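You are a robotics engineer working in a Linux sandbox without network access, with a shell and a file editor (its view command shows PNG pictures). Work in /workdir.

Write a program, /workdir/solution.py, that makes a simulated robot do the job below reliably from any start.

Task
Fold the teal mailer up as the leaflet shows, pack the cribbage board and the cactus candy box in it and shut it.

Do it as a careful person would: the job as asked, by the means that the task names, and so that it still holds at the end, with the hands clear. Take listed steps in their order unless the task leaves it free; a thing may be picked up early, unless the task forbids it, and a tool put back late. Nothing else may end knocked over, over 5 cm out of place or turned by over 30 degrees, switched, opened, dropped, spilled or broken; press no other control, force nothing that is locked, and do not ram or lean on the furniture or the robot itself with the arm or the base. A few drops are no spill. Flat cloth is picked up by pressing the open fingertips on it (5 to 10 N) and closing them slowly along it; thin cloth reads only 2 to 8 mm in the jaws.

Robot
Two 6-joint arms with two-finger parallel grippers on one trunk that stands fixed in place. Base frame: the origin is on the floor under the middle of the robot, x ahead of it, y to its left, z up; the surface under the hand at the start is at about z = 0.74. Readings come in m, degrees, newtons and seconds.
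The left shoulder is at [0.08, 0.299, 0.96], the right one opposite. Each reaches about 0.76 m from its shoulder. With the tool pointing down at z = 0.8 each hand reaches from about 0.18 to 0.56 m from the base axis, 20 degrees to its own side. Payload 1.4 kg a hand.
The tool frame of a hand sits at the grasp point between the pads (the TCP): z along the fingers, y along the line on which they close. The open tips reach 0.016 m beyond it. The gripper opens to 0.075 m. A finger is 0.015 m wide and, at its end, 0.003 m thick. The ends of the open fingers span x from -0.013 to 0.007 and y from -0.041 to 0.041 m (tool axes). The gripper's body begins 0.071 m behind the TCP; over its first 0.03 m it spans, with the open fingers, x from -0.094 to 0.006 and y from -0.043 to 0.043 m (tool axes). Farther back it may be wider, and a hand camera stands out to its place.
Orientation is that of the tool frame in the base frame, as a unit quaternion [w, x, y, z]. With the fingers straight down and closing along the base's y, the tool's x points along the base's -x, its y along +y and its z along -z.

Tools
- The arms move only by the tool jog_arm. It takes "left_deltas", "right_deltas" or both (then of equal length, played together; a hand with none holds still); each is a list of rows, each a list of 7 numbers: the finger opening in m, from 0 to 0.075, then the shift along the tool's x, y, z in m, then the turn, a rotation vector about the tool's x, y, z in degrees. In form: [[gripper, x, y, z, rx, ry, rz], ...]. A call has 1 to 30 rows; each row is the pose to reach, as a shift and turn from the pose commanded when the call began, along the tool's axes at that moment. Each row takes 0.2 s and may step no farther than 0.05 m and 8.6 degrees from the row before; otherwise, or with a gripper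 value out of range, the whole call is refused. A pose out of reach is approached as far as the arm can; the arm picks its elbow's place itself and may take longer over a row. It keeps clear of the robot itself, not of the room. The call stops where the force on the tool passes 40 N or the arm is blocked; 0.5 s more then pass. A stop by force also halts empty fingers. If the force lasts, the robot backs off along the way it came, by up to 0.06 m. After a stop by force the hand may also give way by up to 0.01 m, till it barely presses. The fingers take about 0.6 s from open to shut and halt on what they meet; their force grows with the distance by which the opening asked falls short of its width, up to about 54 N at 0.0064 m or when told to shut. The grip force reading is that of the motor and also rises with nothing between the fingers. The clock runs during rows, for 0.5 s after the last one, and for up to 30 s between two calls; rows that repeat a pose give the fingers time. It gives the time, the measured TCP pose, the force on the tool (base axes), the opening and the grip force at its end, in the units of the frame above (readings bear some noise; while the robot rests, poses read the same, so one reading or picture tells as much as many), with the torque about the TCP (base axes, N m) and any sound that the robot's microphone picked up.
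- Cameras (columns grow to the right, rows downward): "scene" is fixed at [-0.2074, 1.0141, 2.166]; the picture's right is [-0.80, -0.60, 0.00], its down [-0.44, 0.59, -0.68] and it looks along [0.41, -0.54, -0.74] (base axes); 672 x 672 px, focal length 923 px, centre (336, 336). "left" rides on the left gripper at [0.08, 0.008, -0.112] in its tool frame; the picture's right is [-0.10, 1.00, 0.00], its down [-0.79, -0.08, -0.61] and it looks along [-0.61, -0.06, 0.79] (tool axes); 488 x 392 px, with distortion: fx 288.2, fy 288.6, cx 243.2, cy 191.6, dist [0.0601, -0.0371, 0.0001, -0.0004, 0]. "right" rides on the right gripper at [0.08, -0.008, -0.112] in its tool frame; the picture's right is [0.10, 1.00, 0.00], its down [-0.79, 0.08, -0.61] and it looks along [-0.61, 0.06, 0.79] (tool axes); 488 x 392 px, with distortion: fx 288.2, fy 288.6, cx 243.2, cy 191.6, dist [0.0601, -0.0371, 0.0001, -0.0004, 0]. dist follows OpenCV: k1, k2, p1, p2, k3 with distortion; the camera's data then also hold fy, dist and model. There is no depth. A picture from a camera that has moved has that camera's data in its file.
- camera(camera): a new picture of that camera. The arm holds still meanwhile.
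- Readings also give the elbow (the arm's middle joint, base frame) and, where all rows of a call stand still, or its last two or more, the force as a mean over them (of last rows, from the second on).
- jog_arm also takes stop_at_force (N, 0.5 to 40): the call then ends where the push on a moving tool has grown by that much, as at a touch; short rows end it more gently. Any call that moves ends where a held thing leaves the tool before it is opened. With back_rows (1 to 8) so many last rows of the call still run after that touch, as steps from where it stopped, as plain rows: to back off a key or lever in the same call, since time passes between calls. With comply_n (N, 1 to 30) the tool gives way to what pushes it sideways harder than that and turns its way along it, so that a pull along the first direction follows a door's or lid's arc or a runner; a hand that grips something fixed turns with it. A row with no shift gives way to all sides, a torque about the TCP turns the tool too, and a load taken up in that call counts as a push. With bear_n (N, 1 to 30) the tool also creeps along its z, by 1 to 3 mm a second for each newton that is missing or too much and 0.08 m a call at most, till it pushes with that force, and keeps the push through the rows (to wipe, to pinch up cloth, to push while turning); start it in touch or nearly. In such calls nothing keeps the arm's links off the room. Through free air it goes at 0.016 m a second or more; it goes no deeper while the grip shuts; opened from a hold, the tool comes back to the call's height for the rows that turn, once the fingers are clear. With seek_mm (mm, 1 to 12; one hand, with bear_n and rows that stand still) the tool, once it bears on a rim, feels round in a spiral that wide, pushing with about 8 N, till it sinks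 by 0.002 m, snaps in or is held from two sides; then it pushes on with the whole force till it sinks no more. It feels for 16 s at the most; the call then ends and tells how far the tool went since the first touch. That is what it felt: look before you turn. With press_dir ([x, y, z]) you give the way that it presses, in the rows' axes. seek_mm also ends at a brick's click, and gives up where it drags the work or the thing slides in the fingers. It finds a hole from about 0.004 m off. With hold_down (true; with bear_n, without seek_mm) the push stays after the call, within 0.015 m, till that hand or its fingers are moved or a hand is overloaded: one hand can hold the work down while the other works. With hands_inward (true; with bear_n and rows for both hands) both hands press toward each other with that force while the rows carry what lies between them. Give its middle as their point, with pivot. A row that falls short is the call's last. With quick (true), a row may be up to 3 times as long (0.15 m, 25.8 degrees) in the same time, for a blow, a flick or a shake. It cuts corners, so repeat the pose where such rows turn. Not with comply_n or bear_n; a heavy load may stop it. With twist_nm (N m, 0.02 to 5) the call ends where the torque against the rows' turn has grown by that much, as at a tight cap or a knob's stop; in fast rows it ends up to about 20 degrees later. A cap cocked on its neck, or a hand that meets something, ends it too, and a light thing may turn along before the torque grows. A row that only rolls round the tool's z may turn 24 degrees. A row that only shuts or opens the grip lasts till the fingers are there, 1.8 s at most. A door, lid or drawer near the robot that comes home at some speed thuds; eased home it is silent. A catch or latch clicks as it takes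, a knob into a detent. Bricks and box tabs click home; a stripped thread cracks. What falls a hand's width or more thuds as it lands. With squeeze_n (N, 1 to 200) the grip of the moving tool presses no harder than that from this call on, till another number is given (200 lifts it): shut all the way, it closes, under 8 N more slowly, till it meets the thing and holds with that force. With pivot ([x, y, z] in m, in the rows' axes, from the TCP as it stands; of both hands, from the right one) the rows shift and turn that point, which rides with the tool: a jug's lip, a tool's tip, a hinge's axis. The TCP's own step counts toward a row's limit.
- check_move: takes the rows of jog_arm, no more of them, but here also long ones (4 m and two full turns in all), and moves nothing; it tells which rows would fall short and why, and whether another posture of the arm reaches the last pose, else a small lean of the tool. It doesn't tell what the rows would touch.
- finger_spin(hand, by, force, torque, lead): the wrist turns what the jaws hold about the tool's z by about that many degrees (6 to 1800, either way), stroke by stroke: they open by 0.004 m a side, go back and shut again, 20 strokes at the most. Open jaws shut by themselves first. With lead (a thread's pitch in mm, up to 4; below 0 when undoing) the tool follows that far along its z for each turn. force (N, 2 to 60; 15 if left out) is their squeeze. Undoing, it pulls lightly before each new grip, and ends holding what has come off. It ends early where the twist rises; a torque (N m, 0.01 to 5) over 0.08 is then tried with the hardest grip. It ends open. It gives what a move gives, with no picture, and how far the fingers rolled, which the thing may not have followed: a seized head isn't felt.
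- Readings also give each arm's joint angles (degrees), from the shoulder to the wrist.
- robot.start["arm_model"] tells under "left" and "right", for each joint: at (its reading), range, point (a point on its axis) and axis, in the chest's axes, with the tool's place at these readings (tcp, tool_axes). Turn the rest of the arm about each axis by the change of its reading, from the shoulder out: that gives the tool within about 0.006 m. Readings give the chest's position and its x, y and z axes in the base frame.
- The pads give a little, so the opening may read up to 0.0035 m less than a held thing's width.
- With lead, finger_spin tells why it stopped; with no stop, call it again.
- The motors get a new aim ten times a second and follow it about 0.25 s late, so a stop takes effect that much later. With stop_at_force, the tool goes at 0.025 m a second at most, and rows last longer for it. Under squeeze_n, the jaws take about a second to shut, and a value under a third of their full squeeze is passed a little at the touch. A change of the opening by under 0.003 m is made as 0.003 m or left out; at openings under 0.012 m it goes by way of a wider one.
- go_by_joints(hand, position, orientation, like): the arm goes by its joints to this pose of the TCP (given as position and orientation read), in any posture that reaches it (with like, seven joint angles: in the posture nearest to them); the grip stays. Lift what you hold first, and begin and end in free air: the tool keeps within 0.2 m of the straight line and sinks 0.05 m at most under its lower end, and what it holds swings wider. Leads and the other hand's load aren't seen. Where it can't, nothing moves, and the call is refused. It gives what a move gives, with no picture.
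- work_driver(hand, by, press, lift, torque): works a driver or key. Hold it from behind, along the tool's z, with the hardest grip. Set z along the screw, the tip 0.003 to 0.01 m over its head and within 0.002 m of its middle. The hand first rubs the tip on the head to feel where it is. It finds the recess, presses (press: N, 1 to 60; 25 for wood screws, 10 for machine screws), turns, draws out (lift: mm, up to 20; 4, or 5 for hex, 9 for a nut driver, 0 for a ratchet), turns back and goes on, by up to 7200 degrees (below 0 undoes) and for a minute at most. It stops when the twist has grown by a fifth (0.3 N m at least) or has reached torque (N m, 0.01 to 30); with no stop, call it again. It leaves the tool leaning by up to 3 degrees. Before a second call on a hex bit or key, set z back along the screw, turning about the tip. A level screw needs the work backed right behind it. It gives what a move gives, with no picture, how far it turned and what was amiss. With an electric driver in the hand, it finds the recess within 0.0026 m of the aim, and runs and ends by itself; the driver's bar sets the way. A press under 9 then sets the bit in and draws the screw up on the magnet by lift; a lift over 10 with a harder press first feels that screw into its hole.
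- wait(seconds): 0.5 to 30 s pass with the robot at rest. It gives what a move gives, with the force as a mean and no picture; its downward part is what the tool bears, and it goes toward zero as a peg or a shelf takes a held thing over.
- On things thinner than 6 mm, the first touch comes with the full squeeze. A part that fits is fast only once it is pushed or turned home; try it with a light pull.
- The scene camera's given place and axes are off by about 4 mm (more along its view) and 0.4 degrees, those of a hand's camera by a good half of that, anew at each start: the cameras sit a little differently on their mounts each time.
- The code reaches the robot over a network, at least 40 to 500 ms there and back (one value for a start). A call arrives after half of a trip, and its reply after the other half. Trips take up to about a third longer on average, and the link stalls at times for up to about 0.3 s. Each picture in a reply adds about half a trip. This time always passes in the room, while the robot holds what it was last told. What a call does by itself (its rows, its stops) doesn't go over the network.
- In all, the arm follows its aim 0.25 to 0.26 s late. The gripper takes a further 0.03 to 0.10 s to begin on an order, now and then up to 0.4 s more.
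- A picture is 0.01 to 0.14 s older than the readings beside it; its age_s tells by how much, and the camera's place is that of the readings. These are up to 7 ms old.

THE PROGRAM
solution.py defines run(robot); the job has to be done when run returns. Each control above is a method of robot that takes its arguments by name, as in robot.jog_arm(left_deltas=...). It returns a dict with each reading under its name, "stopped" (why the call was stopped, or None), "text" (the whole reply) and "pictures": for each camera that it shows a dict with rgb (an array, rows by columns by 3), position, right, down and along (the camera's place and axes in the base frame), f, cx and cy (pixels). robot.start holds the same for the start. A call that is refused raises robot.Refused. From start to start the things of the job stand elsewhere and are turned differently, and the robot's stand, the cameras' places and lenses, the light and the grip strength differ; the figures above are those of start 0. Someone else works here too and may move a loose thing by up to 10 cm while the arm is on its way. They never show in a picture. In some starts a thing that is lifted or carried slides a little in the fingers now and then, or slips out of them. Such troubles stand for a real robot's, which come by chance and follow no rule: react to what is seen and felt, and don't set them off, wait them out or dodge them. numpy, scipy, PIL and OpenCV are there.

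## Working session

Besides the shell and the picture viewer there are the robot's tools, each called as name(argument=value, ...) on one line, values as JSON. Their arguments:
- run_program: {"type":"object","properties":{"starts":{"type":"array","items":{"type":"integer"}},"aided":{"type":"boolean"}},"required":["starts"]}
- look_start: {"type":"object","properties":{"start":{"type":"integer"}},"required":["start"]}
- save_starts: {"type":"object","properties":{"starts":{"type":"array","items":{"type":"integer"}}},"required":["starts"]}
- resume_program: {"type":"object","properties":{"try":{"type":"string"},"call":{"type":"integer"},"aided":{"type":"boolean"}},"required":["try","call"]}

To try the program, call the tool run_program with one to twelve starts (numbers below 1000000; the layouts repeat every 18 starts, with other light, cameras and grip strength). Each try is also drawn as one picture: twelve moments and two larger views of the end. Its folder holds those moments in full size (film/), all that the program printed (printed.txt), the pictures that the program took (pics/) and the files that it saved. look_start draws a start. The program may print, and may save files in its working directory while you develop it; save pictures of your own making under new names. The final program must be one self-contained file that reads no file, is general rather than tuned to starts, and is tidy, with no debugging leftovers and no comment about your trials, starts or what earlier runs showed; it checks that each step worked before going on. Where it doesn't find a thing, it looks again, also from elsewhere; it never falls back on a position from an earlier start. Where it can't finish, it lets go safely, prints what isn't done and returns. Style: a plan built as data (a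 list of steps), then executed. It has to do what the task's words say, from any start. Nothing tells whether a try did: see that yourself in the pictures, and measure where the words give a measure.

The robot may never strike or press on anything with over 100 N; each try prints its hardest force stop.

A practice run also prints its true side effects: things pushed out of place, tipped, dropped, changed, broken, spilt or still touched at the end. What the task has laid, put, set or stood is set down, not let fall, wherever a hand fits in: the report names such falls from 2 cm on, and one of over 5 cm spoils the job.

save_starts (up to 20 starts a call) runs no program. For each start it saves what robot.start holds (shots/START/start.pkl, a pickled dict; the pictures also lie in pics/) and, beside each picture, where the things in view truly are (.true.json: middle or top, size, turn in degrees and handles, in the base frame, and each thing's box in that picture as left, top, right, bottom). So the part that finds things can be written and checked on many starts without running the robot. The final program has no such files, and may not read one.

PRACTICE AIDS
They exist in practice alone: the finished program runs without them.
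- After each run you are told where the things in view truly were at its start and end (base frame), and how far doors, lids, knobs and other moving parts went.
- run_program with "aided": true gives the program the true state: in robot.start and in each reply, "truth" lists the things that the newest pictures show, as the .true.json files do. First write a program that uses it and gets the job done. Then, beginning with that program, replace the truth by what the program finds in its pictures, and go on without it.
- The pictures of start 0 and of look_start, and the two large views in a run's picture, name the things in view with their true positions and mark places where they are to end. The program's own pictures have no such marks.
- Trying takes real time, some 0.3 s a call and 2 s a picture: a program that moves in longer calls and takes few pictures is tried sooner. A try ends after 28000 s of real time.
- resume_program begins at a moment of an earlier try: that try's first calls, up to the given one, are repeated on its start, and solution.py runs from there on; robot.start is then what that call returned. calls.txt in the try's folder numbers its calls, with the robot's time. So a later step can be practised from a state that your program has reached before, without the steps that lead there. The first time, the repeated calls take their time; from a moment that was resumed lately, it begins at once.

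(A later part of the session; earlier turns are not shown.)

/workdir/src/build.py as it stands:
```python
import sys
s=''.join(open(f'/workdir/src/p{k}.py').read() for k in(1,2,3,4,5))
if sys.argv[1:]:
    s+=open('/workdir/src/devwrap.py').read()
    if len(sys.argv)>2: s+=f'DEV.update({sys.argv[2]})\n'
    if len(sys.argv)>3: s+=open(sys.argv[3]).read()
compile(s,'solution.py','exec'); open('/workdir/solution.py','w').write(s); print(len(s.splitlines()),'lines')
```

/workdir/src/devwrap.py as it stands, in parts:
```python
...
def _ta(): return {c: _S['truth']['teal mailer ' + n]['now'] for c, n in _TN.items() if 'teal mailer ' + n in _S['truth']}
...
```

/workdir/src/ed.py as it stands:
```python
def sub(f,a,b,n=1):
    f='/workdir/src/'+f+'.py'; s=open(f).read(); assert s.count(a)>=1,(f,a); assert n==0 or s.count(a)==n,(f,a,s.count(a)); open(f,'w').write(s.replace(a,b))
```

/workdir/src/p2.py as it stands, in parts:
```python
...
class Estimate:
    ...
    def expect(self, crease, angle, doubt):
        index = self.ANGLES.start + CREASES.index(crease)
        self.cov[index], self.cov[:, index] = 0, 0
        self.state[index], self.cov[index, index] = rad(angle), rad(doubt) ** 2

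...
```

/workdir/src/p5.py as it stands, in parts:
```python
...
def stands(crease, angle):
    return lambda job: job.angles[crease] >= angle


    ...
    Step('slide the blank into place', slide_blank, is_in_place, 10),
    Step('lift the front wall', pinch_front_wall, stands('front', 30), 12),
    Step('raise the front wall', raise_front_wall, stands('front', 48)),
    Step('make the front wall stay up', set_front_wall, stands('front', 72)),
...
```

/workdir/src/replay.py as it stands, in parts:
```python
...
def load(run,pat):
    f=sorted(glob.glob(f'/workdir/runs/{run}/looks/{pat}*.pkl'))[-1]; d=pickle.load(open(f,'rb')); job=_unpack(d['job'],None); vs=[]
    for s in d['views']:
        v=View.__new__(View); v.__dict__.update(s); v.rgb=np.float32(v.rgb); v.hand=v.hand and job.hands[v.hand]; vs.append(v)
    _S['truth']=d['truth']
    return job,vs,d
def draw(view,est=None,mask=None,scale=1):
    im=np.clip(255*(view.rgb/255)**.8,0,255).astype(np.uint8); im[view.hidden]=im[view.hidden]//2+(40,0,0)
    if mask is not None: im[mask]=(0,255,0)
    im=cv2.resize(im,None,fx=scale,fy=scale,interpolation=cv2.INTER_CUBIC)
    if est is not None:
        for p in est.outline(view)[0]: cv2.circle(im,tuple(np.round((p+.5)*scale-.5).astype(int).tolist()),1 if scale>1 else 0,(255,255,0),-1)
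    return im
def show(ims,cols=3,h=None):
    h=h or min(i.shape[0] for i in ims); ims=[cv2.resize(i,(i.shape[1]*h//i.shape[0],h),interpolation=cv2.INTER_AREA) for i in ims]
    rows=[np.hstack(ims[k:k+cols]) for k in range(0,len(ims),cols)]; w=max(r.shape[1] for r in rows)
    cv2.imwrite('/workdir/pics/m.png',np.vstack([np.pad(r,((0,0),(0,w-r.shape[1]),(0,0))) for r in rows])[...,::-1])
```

```bash
cd /workdir && sed -n '/== slide/,$p' runs/096_start11/log.txt | cut -c1-170; grep -n "^def " dev/ops.py
```

```text
== slide the blank into place | call 55 t=85 real=53 cpu=11 | box[411 19 -99] err[4 6 0] 
  56 rest:1188 |l[-269 -166 190] e[0 -2 -1] F[-0 -1 -1] g75.0/0 
  57 rest:1188 |r[344 -72 189] e[1 -2 -1] F[-0 1 -0] g63.6/0 
  58 slide_blank:1444 |l[-193 17 56] e[2 3 3] F[-1 -1 -0] 
  59 slide_blank:1444 |r[112 17 56] e[-5 4 3] F[1 -1 -1] 
  60 LOOK l 156/159 l[-1 -1 -1] box[411 18 -99] err[4 5 0] 
  61 LOOK r 151/158 r[-0 3 -1] box[411 18 -99] err[4 5 0] 
  62 slide_blank:1448 |l[-196 13 6] e[-1 -0 -2] F[-0 1 0] |r[117 14 8] e[-0 1 -0] F[1 0 -1] 
  63 slide_blank:1449 |l[-195 12 3] e[0 -1 -1] F[-0 -2 8] |r[118 11 2] e[1 -2 -1] F[-1 2 11] 
  64 slide_blank:1451 |l[-207 -151 -0] e[-0 -17 -4] F[-1 2 2] |r[55 34 4] e[-3 -1 1] F[2 -1 6] M[396 61 -80 0] 
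  65 slide_blank:1452 |l[-208 -150 -1] e[-1 1 -0] F[-0 -1 7] |r[56 34 3] e[1 0 -1] F[-0 2 8] 
  66 slide_blank:1458 |l[-202 10 72] e[-3 -1 2] F[0 0 -1] |r[124 8 71] e[2 -4 -2] F[0 -2 -0] 
  67 LOOK l 133/142 l[5 -85 1] box[399 68 -79] err[3 7 1] 
  68 LOOK r 146/147 r[-2 -1 -1] box[400 66 -79] err[4 5 1] 
# slide the blank into place
== slide the blank into place | call 68 t=104 real=69 cpu=12 | box[400 66 -79] err[4 5 1] 
  69 slide_blank:1444 |l[-118 93 55] e[-1 2 2] F[-1 -3 0] 
  70 slide_blank:1444 |r[118 -40 53] e[1 -2 -1] F[1 0 0] 
  71 LOOK l 130/135 l[-1 1 -0] box[400 66 -80] err[4 5 0] 
  72 LOOK r 149/159 r[-0 1 1] box[399 66 -80] err[3 5 0] 
  73 slide_blank:1448 |l[-118 92 9] e[-1 1 0] F[0 0 -0] |r[117 -39 7] e[-0 0 -2] F[-0 0 0] 
  74 slide_blank:1449 |l[-118 92 3] e[-1 1 -0] F[-1 -2 8] |r[118 -40 2] e[1 -1 -1] F[0 0 6] 
  75 slide_blank:1451 |l[-134 47 3] e[1 7 -0] F[4 3 7] |r[127 -26 2] e[1 7 -1] F[1 -3 5] M[382 56 -69 0] 
  76 slide_blank:1452 |l[-132 49 3] e[3 2 -0] F[-1 -0 6] |r[127 -27 2] e[0 -0 -0] F[-0 -1 6] 
  77 slide_blank:1458 |l[-115 93 69] e[3 1 -4] F[0 -0 -0] |r[118 -41 73] e[0 -1 1] F[1 -1 0] 
  78 LOOK l 146/146 l[-2 -6 -0] box[386 62 -69] err[4 6 -0] 
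  79 LOOK r 149/150 r[-2 1 -1] box[386 60 -69] err[4 4 -0] 
# lift the front wall
== lift the front wall | call 79 t=116 real=79 cpu=14 | box[386 60 -69] err[4 4 -0] 
  80 rest:1188 |r[313 -220 190] e[-0 -0 -0] F[0 1 -0] 
  81 over_front_wall:1630 |l[-29 -78 57] e[-4 -0 -2] F[2 1 1] g75.0/0 
  82 LOOK l 119/131 l[-1 2 0] box[385 60 -69] err[3 4 -0] 
  83 over_front_wall:1632 |l[-25 -78 32] e[0 -0 3] F[1 -0 0] g75.0/0 
  84 LOOK l 94/109 l[-0 0 0] box[385 60 -69] err[3 4 -0] 
  85 pinch_flat_wall:1643 |l[-25 -121 6] e[0 -1 1] F[1 -0 0] g75.0/0 
  86 LOOK l 74/78 l[0 -0 -0] box[385 60 -69] err[3 4 -0] 
  87 pinch_flat_wall:1645 |l[-25 -120 -0] e[0 0 1] F[-0 1 5] g75.0/0 
  88 pinch_flat_wall:1646 |l[-25 -103 -0] e[-0 2 1] F[-1 -1 3] g75.0/0 M[391 58 -70 0] 
  89 pinch_flat_wall:1648 |l[-26 -40 1] e[-1 -2 -1] F[-1 -1 18] g75.0/0 
  90 pinch_flat_wall:1649 |l[-25 -38 1] e[-0 -0 -1] F[-2 -6 19] g74.8/0 
  91 pinch_flat_wall:1650 |l[-25 -39 1] e[0 -1 -1] F[-1 -6 18] g70.0/7 
  92 roll_up:1608 |l[-24 -29 2] e[1 -0 -1] F[-2 -5 19] g69.7/15 fr=12
  93 roll_up:1608 |l[-25 -29 1] e[0 -0 -1] F[-2 -5 19] g65.2/10 fr=22
  94 roll_up:1608 |l[-24 -29 -0] e[1 -0 -2] F[-2 -5 18] g61.3/4 M[394 59 -70 0] fr=31
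  95 roll_up:1611 |l[-24 -33 2] e[1 -4 -0] F[2 0 9] g61.3/4 fr=9
  96 roll_up:1612 |l[-24 -36 3] e[1 -4 -0] F[-1 -1 8] g74.8/0 
  97 roll_up:1613 |l[-26 -29 6] e[-1 2 -5] F[1 0 -1] g75.0/0 M[397 60 -70 0] 
  99 LOOK lr 258/269 l[-0 -10 0] r[2 -8 0] box[400 65 -70] err[3 5 0] fr=10
    inspect fr11>10 258/269
# lift the front wall
== lift the front wall | call 99 t=144 real=100 cpu=15 | box[400 65 -70] err[3 5 0] fr=10
  100 stand_on_base:1619 |l[-26 -37 4] e[-1 1 -3] F[1 0 -1] g75.0/0 
  101 stand_on_base:1620 |l[-27 -40 2] e[-2 -2 -1] F[-0 1 17] g75.0/0 
  102 pinch_front_wall:1663 |l[-28 -37 2] e[-3 0 -1] F[-1 -2 17] g74.8/0 
  103 pinch_front_wall:1664 |l[-27 -37 2] e[-2 -1 -1] F[-0 -3 15] g69.7/11 
  104 roll_up:1608 |l[-27 -40 2] e[-2 0 -1] F[-2 -3 15] g66.6/7 fr=25
  105 roll_up:1608 |l[-26 -40 1] e[-1 -0 -1] F[-1 -4 16] g62.2/3 fr=39
  106 roll_up:1608 |l[-25 -39 -1] e[-0 1 -1] F[-1 -5 15] g58.2/15 M[400 60 -70 0] fr=50
  107 roll_up:1611 |l[-25 -44 2] e[-0 -5 1] F[-0 -1 5] g56.6/6 fr=29
  108 roll_up:1612 |l[-23 -48 4] e[2 -4 0] F[0 0 4] g74.8/0 fr=22
  109 roll_up:1613 |l[-23 -42 17] e[2 0 6] F[1 1 1] g75.0/0 
  111 LOOK lr 255/269 l[-1 -3 -0] r[-2 -5 -0] box[404 66 -70] err[3 5 0] fr=22
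    inspect fr21>22 256/269
# lift the front wall
== lift the front wall | call 111 t=162 real=114 cpu=16 | box[404 66 -70] err[3 5 0] fr=22
  112 stand_on_base:1619 |l[-23 -38 10] e[2 -1 3] F[-0 -0 -0] g75.0/0 
  113 stand_on_base:1620 |l[-26 -41 2] e[-1 -3 -1] F[-1 -1 21] g75.0/0 
  114 pinch_front_wall:1663 |l[-26 -40 2] e[-1 -2 -1] F[-1 -4 20] g74.5/0 
  115 pinch_front_wall:1664 |l[-26 -35 2] e[-1 -1 -2] F[-2 -5 19] g65.5/4 
  116 roll_up:1608 |l[-26 -38 2] e[-1 2 -1] F[-1 -3 17] g61.3/4 fr=43
  117 roll_up:1608 |l[-25 -37 0] e[-0 3 -1] F[0 -3 18] g58.0/0 fr=58
  118 roll_up:1608 |l[-25 -38 -2] e[-0 2 -2] F[-2 -4 18] g52.4/4 fr=71
  119 roll_up:1611 |l[-25 -41 1] e[0 -4 -1] F[2 1 9] g51.8/1 fr=51
  120 roll_up:1612 |l[-25 -52 4] e[0 -7 -1] F[2 -1 10] g74.5/0 fr=35
  121 roll_up:1613 |l[-26 -43 7] e[-1 -1 -4] F[1 1 0] g75.0/0 M[403 61 -70 0] 
  123 LOOK lr 244/252 l[0 -2 -0] r[1 -2 0] box[406 67 -70] err[3 6 0] fr=36
    inspect fr33>36 244/252
# raise the front wall
== raise the front wall | call 123 t=180 real=128 cpu=18 | box[406 67 -70] err[3 6 0] fr=36
  124 stand_on_base:1619 |l[-24 -44 8] e[1 -0 1] F[2 0 -0] g75.0/0 
  125 stand_on_base:1620 |l[-24 -48 2] e[1 -4 -1] F[-0 1 16] g75.0/0 
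  126 raise_front_wall:1674 |l[-24 -38 2] e[0 -4 -1] F[-0 -2 16] g55.7/0 
  127 raise_front_wall:1676 |l[-23 -33 0] e[2 -3 -2] F[-1 -1 15] g36.1/2 M[399 58 -70 0] fr=60
  128 raise_front_wall:1676 |l[-22 -27 -3] e[3 -7 -3] F[0 -1 15] g18.5/0 M[395 56 -70 0] fr=82
  129 raise_front_wall:1676 |l[-22 -21 -6] e[3 -9 -3] F[-1 -2 14] g2.5/26 fr=101
  130 raise_front_wall:1679 |l[-22 -59 4] e[3 -9 -1] F[-0 -4 10] g2.5/27 fr=110
  131 raise_front_wall:1680 |l[-22 -59 4] e[3 -8 -1] F[-0 -2 5] g2.5/26 fr=92
  132 raise_front_wall:1681 |l[-21 -55 3] e[4 -4 -1] F[1 -1 4] g30.2/0 M[407 59 -70 0] fr=67
  133 raise_front_wall:1682 |l[-23 -53 83] e[2 -1 2] F[-0 -1 -1] g30.5/0 M[414 62 -70 0] fr=58
  135 LOOK lr 346/377 l[-1 -7 0] r[-0 -3 0] box[417 68 -70] err[3 6 -0] fr=58
    inspect fr58>58 346/377 | fr35>58 344/375
# make the front wall stay up
== make the front wall stay up | call 135 t=200 real=144 cpu=19 | box[417 68 -70] err[3 6 -0] fr=58
3:def here(b,h,off=(0,0,0)): return (inv(b.M)@b.tip(h)@np.r_[A(off)/1000,1])[:3]*1000
4:def hol(g): return A((0,g/2+3,0))
5:def stroke(b,x,roll,g1,Fd=19,Flat=5):
16:def rollup(b,p,a0,a1,g0,g1,parts=1,lx=0):
21:def leave(b,p,a,g,back=22):
26:def seat(b,x,d,Fd):
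29:def stroke2(b,x,roll,d=11,Fd=18):
33:def shut(b,x,end,d=5,Fd=15):
43:def contact(ang,n,E,u,o,s):
47:def sweep(b,h,angf,n,E,u,of,angles,s=15,T=2,Nr=0,other={},**kw):
52:def press(b,h,p,o,F,look=True):
57:def touch_edge(b,h,p,u,o,c,N,gap=0):
61:def wait(b,t):
63:def inplane(a,lx,az=180):
66:def QR(b,p,Rm,off=(0,0,0)): return b.M@T(Rm,A(p,float)/1000)@T(None,-A(off,float)/1000)
67:def shut2(b,x,end=52,d=5,Fd=15,t=12,lx=-14):
77:def park(b,h,c,yaw,to,toyaw):
80:def grasp_front(b,h,x,az,depth=22,lx=0):
83:def rolled(b,G,r):
85:def backwall(b):
101:def overbend_front(b,x,Mt,end=53,lx=-14,t=12):
106:def setbox(b,Mt,mm=6,deg=3):
108:def overbend_back(b,h,Mt,top=143,t=12):
119:def other(h): return R if h==L else L
120:def sgn(h): return -1 if h==L else 1
121:def mir(o,s): return tuple(o) if s<0 else (180-o[0],-o[1],o[2])
122:def wallgrip(h,x,lean,a=0,d=0,z=32):
124:def hold_front(b,h,x,lean,Mt,F=5,z=32):
130:def carry(b,h,Mt,F=5):
133:def unhold(b,h):
136:def ear(b,h,t,top=148,hold=6,r=34,zc=22):
147:def nudge(b,h):
152:def flap_under(b,h,y=-8):
158:def flap_up(b,h,y=-8):
167:def side_roll(b,h,y=-3,ly=-32):
182:def press_ear(b,h,F=7,r=19,o=(180,-32,-22)):
187:def eargrip(s,th,d=0): return T(Rx(th-90)@Ry(s*30)@ori(0 if s<0 else 180),at(dict(bw=th),'bw',s*109,51.5+37,1.5)/1000)@T(None,(0,0,-d/1000))
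188:def hold_ear(b,h,Mt,F=5,to=91):
193:def side_press(b,h,Fs=(5,10,15,20)):
199:def side_lock(b,h,y=-3,ly=-32):
208:def unear(b,h):
210:def rise(b,h,z=.95,g=None):
212:def pack(b,h,c,yaw,az,width,zt,z0,y=3,ly=-9,lx=0):
220:def wing(b,h,top=150,hold=8,r=42,zc=58):
231:def resync(b):
234:def flap_pt(h,l,tf,o,r=37,x=28,out=0):
237:def close_lid(b,h):
250:def press_lid(b,h,F=12):
257:def tilt_lid(b,h,top=50,lean=22,t=6):
266:def fold_lid(b,h,top=88,t=10,sl=60):
275:def on_top(b,h,l,tf,n,x,y,o,out=0):
278:def push(a,F): return F*(Rx(a)@A((0,0,-1.)))
279:def crease_top(b,h):
291:def tuck(b,h,r=45):
301:def fork(h,l,tf,roll,gap,lean=10,x=10,r=35,out=0):
305:def fork_gap(l,tf,roll,r=35):
308:def crease_flap(b,h,top=70):
315:def crease_more(b,h,gap=26):
322:def shut_lid(b,h):
```

```bash
cd /workdir && sed -n 3,42p dev/ops.py; sed -n 67,76p dev/ops.py; grep -n "hol(\|force\b" dev/*.py | grep -v ops.py | head -10; ls dev
```

```text
def here(b,h,off=(0,0,0)): return (inv(b.M)@b.tip(h)@np.r_[A(off)/1000,1])[:3]*1000
def hol(g): return A((0,g/2+3,0))
def stroke(b,x,roll,g1,Fd=19,Flat=5):
    """first stroke on the flat front wall"""
    Q=b.Q; o=lambda a:(180,0,a); lif=A((0,-37.5,0)); ye=-114.6
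    b.go(left=Q((x,ye-6,25),o(-4),lif),gl=.075); b.look(L,quiet=1)
    b.go(left=Q((x,ye-6,5),o(-4),lif)); b.look(L,quiet=1); b.at[L]=lif/1000
    b.go(left=Q((x,ye-6,-1),o(-4),lif),Fl=(0,0,-2),v=.005,hold=0)
    b.go(left=Q((x,ye+9,-1),o(-4),lif),Fl=(0,2,-2),v=.005)
    p=here(b,L,hol(75)); p[2]=3; b.at[L]=A((0,.028,0))
    b.go(left=Q(p,o(-2.3),hol(75)),Fl=(0,0,-Fd),hold=0); b.go(Fl=(0,Flat,-Fd),hold=0)
    b.go(left=Q(p,o(-2.3),hol(75)),gl=.069,hold=2); b.show('sq',[L],hol(72)); p[1]-=2
    rollup(b,p,-2.3,roll,69,g1,3); b.w.x[48:51]+=b.M[:3,1]*.006; leave(b,p,roll,g1)
def rollup(b,p,a0,a1,g0,g1,parts=1,lx=0):
    o=lambda a:(180,lx*max(a,0)/a1,a); b.at[L]=hol(g0)/1000
    for t in np.split(np.linspace(0,1,7)[1:],parts):
        an=a0+(a1-a0)*t; gs=g0+(g1-g0)*t
        b.go(left=[b.Q(p-[0,4*k,0],o(a),hol(g+2)) for k,a,g in zip(t,an,gs)],gl=list(gs/1000),Tl=(-.4,0,0),w=2.5); b.show(f'r{an[-1]:.0f}',[L],hol(gs[-1]+2))
def leave(b,p,a,g,back=22):
    o=lambda a:(180,0,a); p=here(b,L,hol(g+2)); p[2]=3
    b.go(left=b.Q(p,o(a-back),hol(g+2)),Tl=(0,0,0),Fl=(0,0,-8),hold=0)
    b.go(left=b.Q(p+[0,2,0],o(a-back),hol(75)),gl=.075,hold=2)
    b.go(left=b.Q(p+[0,4,8],o(0),hol(75)),Fl=(0,0,0)); b.show('up',[L]); b.w.loosen(4,2); b.look(L); b.where()
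def seat(b,x,d,Fd):
    o=(180,0,-1); p=A((x,-51.5+d+3,3.)); b.at[L]=hol(75)/1000
    b.go(left=b.Q(p+4*Z,o,hol(75)),gl=.075); b.go(left=b.Q(p,o,hol(75)),Fl=(0,0,-Fd),v=.005,hold=0); return p,o
def stroke2(b,x,roll,d=11,Fd=18):
    p,o=seat(b,x,d,Fd); g=63*np.cos(rad(b.ang['fw']))+d-5; b.go(Fl=(0,3,-Fd),hold=0)
    b.go(left=b.Q(p-[0,1,0],o,hol(g+2)),gl=g/1000,hold=3); b.show('sq',[L],hol(g+2)); p[1]-=2
    rollup(b,p,0,roll,g,g-11,3,-8); leave(b,p,roll,g-11)
def shut(b,x,end,d=5,Fd=15):
    p,o=seat(b,x,d,Fd); g=63*np.cos(rad(b.ang['fw']))+d; oo=lambda a:(180,0,a)
    b.go(left=b.Q(p,o,hol(g)),gl=g/1000,hold=2); b.show('sq',[L],hol(g)); p[1]=-51.5+1.5+3
    for t in np.split(np.linspace(0,1,7)[1:],3):
        gs=g*(1-t); an=2+8*t
        b.go(left=[b.Q(p,oo(a),hol(k+3)) for a,k in zip(an,gs)],gl=list(gs/1000),v=.003,hold=2); b.show('close',[L],hol(gs[-1]+3))
    b.at[L]=np.zeros(3); c=A((x,-51.5,1.5)); off=(0,0,3)
    b.go(left=b.Q(c,oo(end),off),Fl=(0,0,-10),Tl=(-.4,0,0),w=2.5); b.show('end',[L],off)
    b.go(left=b.Q(c,oo(0),off),Fl=(0,0,-5),Tl=(0,0,0),w=2.5); b.show('back',[L],off)
    b.go(gl=.03,hold=3); b.go(left=b.Q(c+80*Z,oo(0)),Fl=(0,0,0)); b.show('up',[L]); b.w.loosen(4,2); b.look(L); b.where()
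def shut2(b,x,end=52,d=5,Fd=15,t=12,lx=-14):
    p,o=seat(b,x,d,Fd); g=63*np.cos(rad(b.ang['fw']))+d; oo=lambda a:(180,0,a)
    b.go(left=b.Q(p,o,hol(g)),gl=g/1000,hold=2); b.show('sq',[L],hol(g)); p[1]=-51.5+1.5+3
    k=np.linspace(0,1,7)[1:]; gs=g*(1-k); an=2+8*k
    b.go(left=[QR(b,p+Z*1.5*t_,inplane(a,lx*t_),hol(g_+3)) for a,g_,t_ in zip(an,gs,k)],gl=list(gs/1000),v=.003,hold=2); b.show('close',[L],hol(gs[-1]+3))
    b.at[L]=np.zeros(3); c=A((x,-51.5,1.5)); off=(0,0,5)
    b.go(left=[QR(b,c,inplane(a,lx),off) for a in(20,end)],Fl=(0,0,-5),Tl=(-.25,0,0),w=4); b.show('end',[L],off)
    wait(b,t); b.show('held',[L],off)
    b.go(left=[QR(b,c,inplane(a,lx),off) for a in(20,-3)],Fl=(0,0,-2),Tl=(0,0,0),w=4); b.show('back',[L],off)
    b.go(gl=.03,hold=3); b.go(left=b.Q(c+80*Z,oo(0)),Fl=(0,0,0)); b.show('up',[L]); b.w.loosen(4,2); b.look(L); b.where()
dev/bot2.py:73:            o+=f" | {h[0]} {p.round(1)} e{(p-d).round(1)} F{(Mi[:3,:3]@s.last[h+'_wrist_force']).round(1)}"
dev/bot3.py:95:            o+=f" |{h[0]}{fmt(p)} e{fmt(p-d)} F{fmt(Mi[:3,:3]@s.last[h+'_wrist_force'],0)}"
dev/bot3.py:96:            if s.grip[h]>0 or s.last[h+'_finger_gap']>.001: o+=f" g{s.last[h+'_finger_gap']*1000:.1f}/{s.last[h+'_finger_force']:.0f}"
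dev/lib.py:74:            print(tag,h[0],'tip',tip(P).round(1),'err',(tip(P)-tip(C)).round(1),'F',(Mi[:3,:3]@s.last[h+'_wrist_force']).round(1),'gap',s.last[h+'_finger_gap'])
dev/plan.py:42:    """hands: {h:(pose in box frame, gap mm, force in box frame)} -> dict of (value, what)"""
__pycache__
bot2.py
bot3.py
card.py
crop.py
dry.py
est.py
hand.py
kin.py
lib.py
mont.py
ops.py
p_close.py
p_close2.py
p_close3.py
p_ear.py
p_flap.py
p_wing.py
p_wing2.py
plan.py
t1.py
tips.py
top.py
top2.py
vis0.py
```

```bash
cd /workdir && python3 - <<'E'
exec(open('src/ed.py').read())
sub('p5',"stands('front', 30), 12","stands('front', 38), 12")
sub('p5',"stands('front', 48)","stands('front', 52)")
E
python3 src/build.py dev "stop='roll the right',halt=1"
```

```text
2236 lines
```

resume_program(try="096_start11", call=135, aided=true)

```text
start 11: the program ran to its end; ended at 411 s after 89 calls; force stops 0; side effects: prize box front is still touched; picture: runs/097_start11/film.png
truly, at the start (base frame, m): teal mailer middle [0.408, 0.015, 0.741], turned -99.0 degrees; cribbage board middle [0.529, 0.264, 0.748], turned 51.0 degrees; teal mailer inside top [0.412, 0.014, 0.743], turned -99.0 degrees; cactus candy box middle [0.23, -0.163, 0.749], turned 91.0 degrees; teal mailer right front ear middle [0.31, -0.079, 0.741], turned to -0.0 degrees (shut 90.0, open 0.0); teal mailer right outer wall middle [0.389, -0.104, 0.741], turned to -0.0 degrees (shut 90.0, open 0.0); teal mailer right wall top middle [0.383, -0.138, 0.741], turned to -0.0 degrees (shut 90.0, open 0.0); teal mailer right inner wall middle [0.378, -0.172, 0.741], turned to -0.0 degrees (shut 90.0, open 0.0); teal mailer front wall middle [0.326, 0.028, 0.741], turned to 0.0 degrees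 (shut 90.0, open 0.0); teal mailer right back ear middle [0.471, -0.104, 0.741], turned to 0.0 degrees (shut 90.0, open 0.0); teal mailer back wall middle [0.49, 0.001, 0.741], turned to -0.0 degrees (shut 90.0, open 0.0); teal mailer left front ear middle [0.344, 0.134, 0.741], turned to -0.0 degrees (shut 90.0, open 0.0); teal mailer right lid wing middle [0.554, -0.11, 0.741], turned to 0.0 degrees (shut 90.0, open 0.0); teal mailer left outer wall middle [0.427, 0.133, 0.741], turned to -0.0 degrees (shut 90.0, open 0.0); teal mailer lid middle [0.57, -0.011, 0.741], turned to -0.0 degrees (shut 90.0, open 0.0); teal mailer left back ear middle [0.505, 0.108, 0.741], turned to 0.0 degrees (shut 90.0, open 0.0)
truly, at the end (base frame, m): teal mailer middle [0.344, -0.049, 0.741], turned -99.0 degrees; cribbage board middle [0.325, 0.404, 0.748], turned 30.0 degrees; teal mailer inside top [0.348, -0.05, 0.743], turned -99.0 degrees; cactus candy box middle [0.327, -0.413, 0.749], turned 0.0 degrees; teal mailer left front ear middle [0.311, 0.065, 0.772], turned to -1.1 degrees (shut 90.0, open 0.0); teal mailer front wall middle [0.293, -0.041, 0.773], turned to 89.1 degrees (shut 90.0, open 0.0); teal mailer right wall top middle [0.319, -0.202, 0.742], turned to 0.8 degrees (shut 90.0, open 0.0); teal mailer right inner wall middle [0.313, -0.236, 0.743], turned to 0.9 degrees (shut 90.0, open 0.0); teal mailer left outer wall middle [0.364, 0.069, 0.742], turned to 0.6 degrees (shut 90.0, open 0.0); teal mailer right back ear middle [0.372, -0.142, 0.778], turned to 84.9 degrees (shut 90.0, open 0.0); teal mailer right outer wall middle [0.325, -0.168, 0.742], turned to 0.2 degrees (shut 90.0, open 0.0); teal mailer right lid wing middle [0.422, -0.164, 0.846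], turned to 3.6 degrees (shut 90.0, open 0.0); teal mailer right front ear middle [0.275, -0.147, 0.772], turned to -1.0 degrees (shut 90.0, open 0.0); teal mailer left wall top middle [0.37, 0.103, 0.742], turned to -0.1 degrees (shut 90.0, open 0.0); teal mailer left back ear middle [0.425, 0.046, 0.769], turned to 0.1 degrees (shut 90.0, open 0.0); teal mailer back wall middle [0.408, -0.06, 0.771], turned to 66.7 degrees (shut 90.0, open 0.0)
truly, parts that move: teal mailer right front ear turns from 90 (shut) to 0 (open) degrees: -0 at the start, -5.4 to 0.1 on the way, -1 at the end; teal mailer right outer wall turns from 90 (shut) to 0 (open) degrees: -0 at the start, -0 to 3 on the way, 0.2 at the end; teal mailer right wall top turns from 90 (shut) to 0 (open) degrees: -0 at the start, -0 to 4.4 on the way, 0.8 at the end; teal mailer right inner wall turns from 90 (shut) to 0 (open) degrees: -0 at the start, -0.1 to 1 on the way, 0.9 at the end; teal mailer front wall turns from 90 (shut) to 0 (open) degrees: 0 at the start, 0 to 138.6 on the way, 89.1 at the end; teal mailer right back ear turns from 90 (shut) to 0 (open) degrees: 0 at the start, -1.1 to 144.7 on the way, 84.9 at the end; teal mailer back wall turns from 90 (shut) to 0 (open) degrees: -0 at the start, -0 to 135.1 on the way, 66.7 at the end; teal mailer left front ear turns from 90 (shut) to 0 (open) degrees: -0 at the start, -5.4 to -0 on the way, -1.1 at the end
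stopped
box[347 -45 -99] err[3 4 -0] fr=90 ba=77(67) rbe=88(85) rw=0(4)
```

```bash
cd /workdir && cat runs/097_start11/log.txt | cut -c1-200
```

```text
resumed at 135 mismatch 0.4
# make the front wall stay up
== make the front wall stay up | call 135 t=200 real=1 cpu=1 | box[417 68 -70] err[3 6 -0] fr=58
  136 take_hold:1490 |l[-50 -95 69] e[-5 0 -3] F[0 -0 1] g30.5/0 M[414 62 -70 0] fr=58
  137 LOOK l 126/136 l[-2 2 0] box[417 68 -70] err[3 6 -0] fr=58
  138 take_hold:1492 |l[-41 -88 58] e[1 -1 -1] F[0 0 0] g30.5/0 
  139 take_hold:1493 |l[-28 -60 21] e[2 2 3] F[-1 -0 0] g30.5/0 
  140 take_hold:1494 |l[-28 -59 21] e[2 2 3] F[-1 -0 -0] g2.2/53 
    place [368 59 -66] usual (375, 60, -68) strain 0.00
  141 carry:1511 |l[-32 -96 24] e[3 6 3] F[-1 -1 0] g2.2/53 M[371 55 -66 0] fr=87
  142 LOOK l 82/93 l[-0 -5 1] box[372 61 -65] err[1 6 1] fr=90(87)
  143 overbend:1695 |l[-29 -34 22] e[1 4 5] F[-2 -1 3] g2.2/53 M[367 55 -66 2] fr=138 lfe=-4 rfe=-4
  145 overbend:1697 |l[-28 -57 25] e[2 1 3] F[0 0 4] g2.2/53 fr=84
  146 let_go:1523 |l[-29 -58 24] e[1 0 2] F[1 -1 0] g30.2/0 
  147 let_go:1525 |l[-48 -62 86] e[-0 2 -3] F[1 -0 -0] g30.2/0 
  149 LOOK lr 308/320 l[1 2 -0] r[2 5 -0] box[369 61 -66] err[3 6 0] fr=81
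    inspect fr81>81 308/320 | fr60>81 311/385
# raise the back wall
== raise the back wall | call 149 t=237 real=33 cpu=5 | box[369 61 -66] err[3 6 0] fr=81
  150 raise_back_wall:1734 |l[-187 216 81] e[1 2 8] F[-0 -2 1] 
  151 take_hold:1490 |r[29 -63 84] e[-1 2 -3] F[1 -1 -0] g30.0/0 
  152 LOOK r 82/85 r[-1 -1 1] box[369 60 -66] err[3 5 0] fr=81
  153 take_hold:1492 |r[30 -63 72] e[-0 -0 -0] F[-0 0 1] g30.0/0 
  154 take_hold:1493 |r[28 -58 22] e[-2 -3 -1] F[-0 -0 1] g30.0/0 
  155 take_hold:1494 |r[28 -56 22] e[-2 -1 -1] F[1 -0 3] g2.2/53 M[363 54 -66 0] fr=81
    place [375 60 -68] usual (375, 60, -68) strain 0.00
  156 carry:1511 |r[31 -46 25] e[0 1 2] F[2 -3 1] g2.2/52 M[372 53 -67 1] fr=88
  157 LOOK r 54/56 r[-3 -1 0] box[377 58 -67] err[5 5 -0] fr=90
  158 LOOK l 74/74 l[2 2 1] box[376 58 -67] err[4 5 -0] fr=90
  159 raise_back_wall:1740 |r[35 -51 39] e[2 2 4] F[-1 1 2] g2.2/53 |l[-106 223 31] e[2 -4 -2] F[-0 -1 0] M[374 49 -68 9] ro=3 rt=4
  160 raise_back_wall:1741 |l[-47 229 6] e[-1 2 -0] F[-1 0 0] 
  161 raise_back_wall:1742 |r[32 -51 27] e[5 2 2] F[1 -1 1] g2.2/53 M[376 47 -69 2] fr=91 rt=1
  162 raise_back_wall:1746 |r[34 -32 16] e[4 1 2] F[1 1 0] g30.2/0 fr=82 ro=0
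  163 raise_back_wall:1747 |r[32 -36 4] e[2 -3 1] F[1 -0 1] g30.0/0 
  164 raise_back_wall:1748 |r[33 -38 0] e[3 -5 -3] F[-0 0 23] g30.2/0 ba=4
  165 raise_back_wall:1749 |l[-58 55 54] e[-1 6 -3] F[0 4 1] ba=96
  167 raise_back_wall:1752 |l[-149 136 81] e[1 1 1] F[1 -2 -1] ba=49
  168 raise_back_wall:1753 |r[34 -48 86] e[1 0 0] F[0 -1 -1] g40.0/0 
  171 LOOK rls 589/636 l[-10 -4 -2] r[-5 0 -1] box[380 52 -69] err[4 6 0] fr=80(82) ba=49
    inspect ba52>49 589/636 | ba0>49 591/638 | ba25>49 592/638
  172 rest:1188 |r[319 -220 190] e[-2 2 -0] F[0 1 -0] g40.0/0 
# make the back wall stay up
== make the back wall stay up | call 172 t=290 real=76 cpu=10 | box[380 52 -69] err[4 6 0] fr=80(82) ba=49
  173 take_hold:1490 |l[-140 101 81] e[2 -0 0] F[-0 1 -0] g30.0/0 
  174 LOOK l 143/150 l[-3 1 -1] box[380 52 -69] err[4 6 0] fr=80 ba=49
  175 take_hold:1492 |l[-135 95 71] e[-1 1 2] F[-0 1 0] g30.0/0 
  176 take_hold:1493 |l[-110 69 29] e[-1 -2 -4] F[0 0 -1] g30.0/0 
  177 take_hold:1494 |l[-109 68 29] e[0 -3 -4] F[-1 1 -0] g2.2/53 M[378 43 -66 0] ba=57
    place [380 20 -91] usual (380, 20, -90) strain 0.00
  178 carry:1511 |l[-56 72 36] e[-4 -6 -3] F[1 0 0] g2.2/53 M[367 15 -89 1] ba=87
  179 LOOK l 54/58 l[1 11 1] box[373 19 -89] err[6 4 -0] fr=80 ba=87
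  180 overbend:1695 |l[-107 28 36] e[0 -0 3] F[-0 1 3] g2.2/54 M[367 14 -91 7] ba=135
  182 overbend:1697 |l[-110 65 38] e[-2 -0 -0] F[0 -1 -0] g2.2/53 M[371 15 -91 1] ba=83
  183 let_go:1523 |l[-109 66 38] e[-2 -0 0] F[-1 -1 0] g30.2/0 ba=78
  184 let_go:1525 |l[-145 71 98] e[-2 -1 -1] F[0 -0 -1] g30.2/0 
  186 LOOK lr 294/319 l[-0 -8 -0] r[3 7 -0] box[375 21 -91] err[4 6 0] fr=80 ba=78
    inspect ba81>78 294/319 | ba60>78 294/319
# fold the right back ear in
== fold the right back ear in | call 186 t=329 real=107 cpu=12 | box[375 21 -91] err[4 6 0] fr=80 ba=78
  188 take_hold:1490 |l[-89 -65 84] e[1 1 -2] F[0 1 0] g30.2/0 
  189 LOOK l 126/153 l[-1 1 -0] box[375 20 -91] err[4 5 0] fr=80 ba=78
  190 take_hold:1492 |l[-85 -64 74] e[-3 -0 -0] F[1 1 1] g30.2/0 
  191 take_hold:1493 |l[-53 -54 36] e[2 3 3] F[-0 -0 0] g30.2/0 
  192 take_hold:1494 |l[-53 -53 37] e[2 4 4] F[0 -1 -0] g2.5/53 M[376 15 -90 0] fr=80
    place [350 -40 -98] usual (350, -40, -98) strain 0.00
  193 carry:1511 |l[2 -65 36] e[2 3 3] F[-1 -1 2] g2.5/52 M[351 -45 -97 0] fr=89
  194 LOOK l 81/122 l[1 -14 2] box[362 -43 -99] err[11 2 -2] fr=90 ba=78
  195 station:1548 |l[-53 -62 38] e[1 3 3] F[-2 -1 7] g2.5/53 
  196 fold_in:1775 |r[174 82 63] e[0 3 2] F[-0 -2 1] 
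  197 LOOK r 244/265 r[-1 -2 2] box[359 -44 -98] err[8 1 -1] fr=90 ba=78
  198 fold_in:1777 |r[118 72 19] e[1 -5 -1] F[0 -1 0] 
  199 fold_in:1780 |r[112 48 22] e[1 9 -4] F[2 2 -0] ba=83 rbe=21
  200 fold_in:1780 |r[95 47 25] e[9 20 -2] F[6 3 -1] ba=95 rbe=32
  201 fold_in:1780 |r[78 59 21] e[17 23 -4] F[6 2 -1] M[355 -38 -94 0] ba=87 rbe=65 rw=4
  203 fold_in:1782 |r[156 29 70] e[1 5 -1] F[0 -1 -0] M[352 -39 -95 0] ba=78 rbe=36
  206 LOOK rls BAD 150/360 l[0 0 0] r[0 0 0] box[359 -44 -98] err[7 -4 -3] fr=90 ba=78 rbe=30(36) rw=0(4)
  206 LOOK rls 285/361 l[2 1 -0] r[-0 0 -0] box[356 -35 -96] err[4 5 -1] fr=90 ba=78 rbe=36 rw=0(4)
    inspect rbe88>88 123/369 | rbe60>60 122/379 | rbe30>31 150/360 | rbe0>-2 138/348
  207 rest:1188 |r[278 -40 191] e[-2 -1 1] F[-0 1 -0] 
# fold the right back ear in
== fold the right back ear in | call 207 t=380 real=166 cpu=22 | box[356 -35 -96] err[4 5 0] fr=90 ba=78 rbe=36 rw=0(4)
    place [350 -40 -98] usual (350, -40, -98) strain 0.00
  208 carry:1510 |l[-51 -53 38] e[0 2 3] F[-1 -0 1] g2.5/54 M[351 -42 -96 0] 
  209 carry:1511 |l[-46 -56 38] e[2 3 3] F[-1 0 1] g2.5/53 M[344 -49 -99 0] ba=74
  210 LOOK l 53/91 l[-5 -1 -0] box[349 -46 -99] err[5 3 0] fr=90 ba=78(74) rbe=36 rw=0(4)
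  211 station:1548 |l[-55 -53 37] e[1 3 3] F[-1 0 7] g2.5/54 
  212 fold_in:1775 |r[176 54 63] e[1 -1 -2] F[-1 -2 -0] 
  213 LOOK r BAD 133/303 r[0 0 0] box[349 -46 -99] err[5 3 0] fr=90 ba=78(74) rbe=36 rw=0(4)
  215 LOOK rls 264/472 l[0 0 0] r[1 2 0] box[347 -45 -99] err[3 4 -0] fr=90 ba=77(74) rbe=36 rw=0(4)
  216 fold_in:1777 |r[118 57 23] e[-1 1 -0] F[0 -0 0] 
  217 fold_in:1780 |r[102 29 27] e[2 -2 -0] F[2 2 -1] rbe=71
  218 fold_in:1780 |r[82 27 26] e[2 -1 -1] F[1 1 -1] rbe=105
  219 fold_in:1780 |r[62 40 26] e[1 4 1] F[2 0 -0] ba=67 rbe=145
  221 fold_in:1782 |r[157 23 72] e[2 -0 1] F[1 0 -1] rbe=85
  224 LOOK rls BAD 181/396 l[0 0 0] r[0 0 0] box[347 -45 -99] err[3 4 -0] fr=90 ba=77(67) rbe=88(85) rw=0(4)
  224 LOOK rls BAD 185/439 l[0 0 0] r[0 0 0] box[349 -46 -99] err[5 3 -0] fr=90 ba=77(67) rbe=88(85) rw=0(4)
    inspect rbe88>88 181/396 | rbe60>60 186/402 | rbe30>30 176/379 | rbe0>0 166/389
  TROUBLE the mailer does not look as it should
```

```bash
cd /workdir && sed -n 119,146p dev/ops.py; ls runs/097_start11/film
```

```text
def other(h): return R if h==L else L
def sgn(h): return -1 if h==L else 1
def mir(o,s): return tuple(o) if s<0 else (180-o[0],-o[1],o[2])
def wallgrip(h,x,lean,a=0,d=0,z=32):
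    s=sgn(h); return T(inplane(a,s*lean,0 if s>0 else 180),at(dict(fw=90+a),'fw',s*x,-51.5-z,1.5)/1000)@T(None,(0,0,-d/1000))
def hold_front(b,h,x,lean,Mt,F=5,z=32):
    k='g'+h[0]; a=np.clip(b.ang['fw']-90,-25,0); G=lambda a,d:wallgrip(h,x,lean,a,d,z); b.at[h]=np.zeros(3)
    b.go(**{h:b.M@G(a,65),k:.03}); b.look(h); b.go(**{h:b.M@G(a,0)}); b.show('at',[h]); b.go(**{k:0},hold=3); b.show('grasp',[h])
    M0=b.M; Mt=Mt.copy(); Mt[2,3]=M0[2,3]
    b.go(**{h:[interp(M0,Mt,u)@G(a*(1-u),0) for u in(.5,1)]},w=4,v=.012); setbox(b,Mt,4,2); b.M0=b.M; b.show('moved',[h])
    b.look(h); b.where(); b.go(**{'F'+h[0]:(0,0,-F)},hold=0)
def carry(b,h,Mt,F=5):
    M0=b.M; Mt=Mt.copy(); Mt[2,3]=M0[2,3]; G=inv(M0)@b.des[h]; k='F'+h[0]
    b.go(**{k:(0,0,0)},hold=0); b.go(**{h:[interp(M0,Mt,u)@G for u in(.5,1)]},w=4,v=.015); setbox(b,Mt,3,1.5); b.M0=b.M; b.go(**{k:(0,0,-F)},hold=0); b.show('carried',[h])
def unhold(b,h):
    b.go(**{'F'+h[0]:(0,0,0)},hold=0); b.go(**{'g'+h[0]:.03},hold=2); b.go(**{h:b.des[h]@T(None,(0,0,-.07))})
EARK={-1:[340,-10,-28,320,-26,-10,312,-36,-2],1:[250,-54,3,280,-52,-7,339,-26,-24]}
def ear(b,h,t,top=148,hold=6,r=34,zc=22):
    s=sgn(h); n=h[0]+'fb'[t>0]+'e'; k=h[0]
    def P(th,dr=0):
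        ang=dict(b.ang,**{n:th}); nz=frames(ang)[n][:3,2]; o=mir([np.interp(th,(-10,65,148),EARK[t][i::3]) for i in range(3)],s)
        return b.Q(at(ang,n,s*(85+r+dr),t*(51.5+zc)),o,corner(o,nz)),nz
    up=lambda G,d:G@T(None,(0,0,-d/1000))
    b.at[h]=np.zeros(3); b.go(**{h:up(P(-20)[0],70),'g'+k:0}); b.look(h); b.go(**{h:P(-20)[0]},v=.02); b.show('behind',[h]); b.cam(h)
    for ths in((0,20,40),(60,80,100),(120,135,top)):
        b.go(**{h:[P(th)[0] for th in ths],'F'+k:[P(th)[1]*np.interp(th,(0,40,140),(0,1,1.5)) for th in ths]},v=.01); b.show(f'{n}{ths[-1]}',[h])
    b.cam(h); wait(b,hold); b.show('held',[h])
    b.go(**{h:[P(th)[0] for th in(125,100,75)]+[up(P(70)[0],70)],'F'+k:(0,0,0)},v=.015); b.show('free',[h])
00_0s.png
01_28s.png
02_54s.png
03_80s.png
04_102s.png
05_127s.png
06_162s.png
07_205s.png
08_258s.png
09_321s.png
10_389s.png
11_411s.png
```

```bash
cd /workdir && cat > /tmp/t.py <<'E'
exec(open('/workdir/src/replay.py').read())
ims=[]
for pat in ('197_look','206_insp','213_look','224_insp'):
    job,vs,d=load('097_start11',pat)
    for c,a in _ta().items(): 
        if 'insp' in pat: job.estimate.expect(c,a,1)
    for v in vs[:2]: ims.append(draw(v,job.estimate))
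show(ims,3)
E
python3 /tmp/t.py
```

```text
(no output)
```

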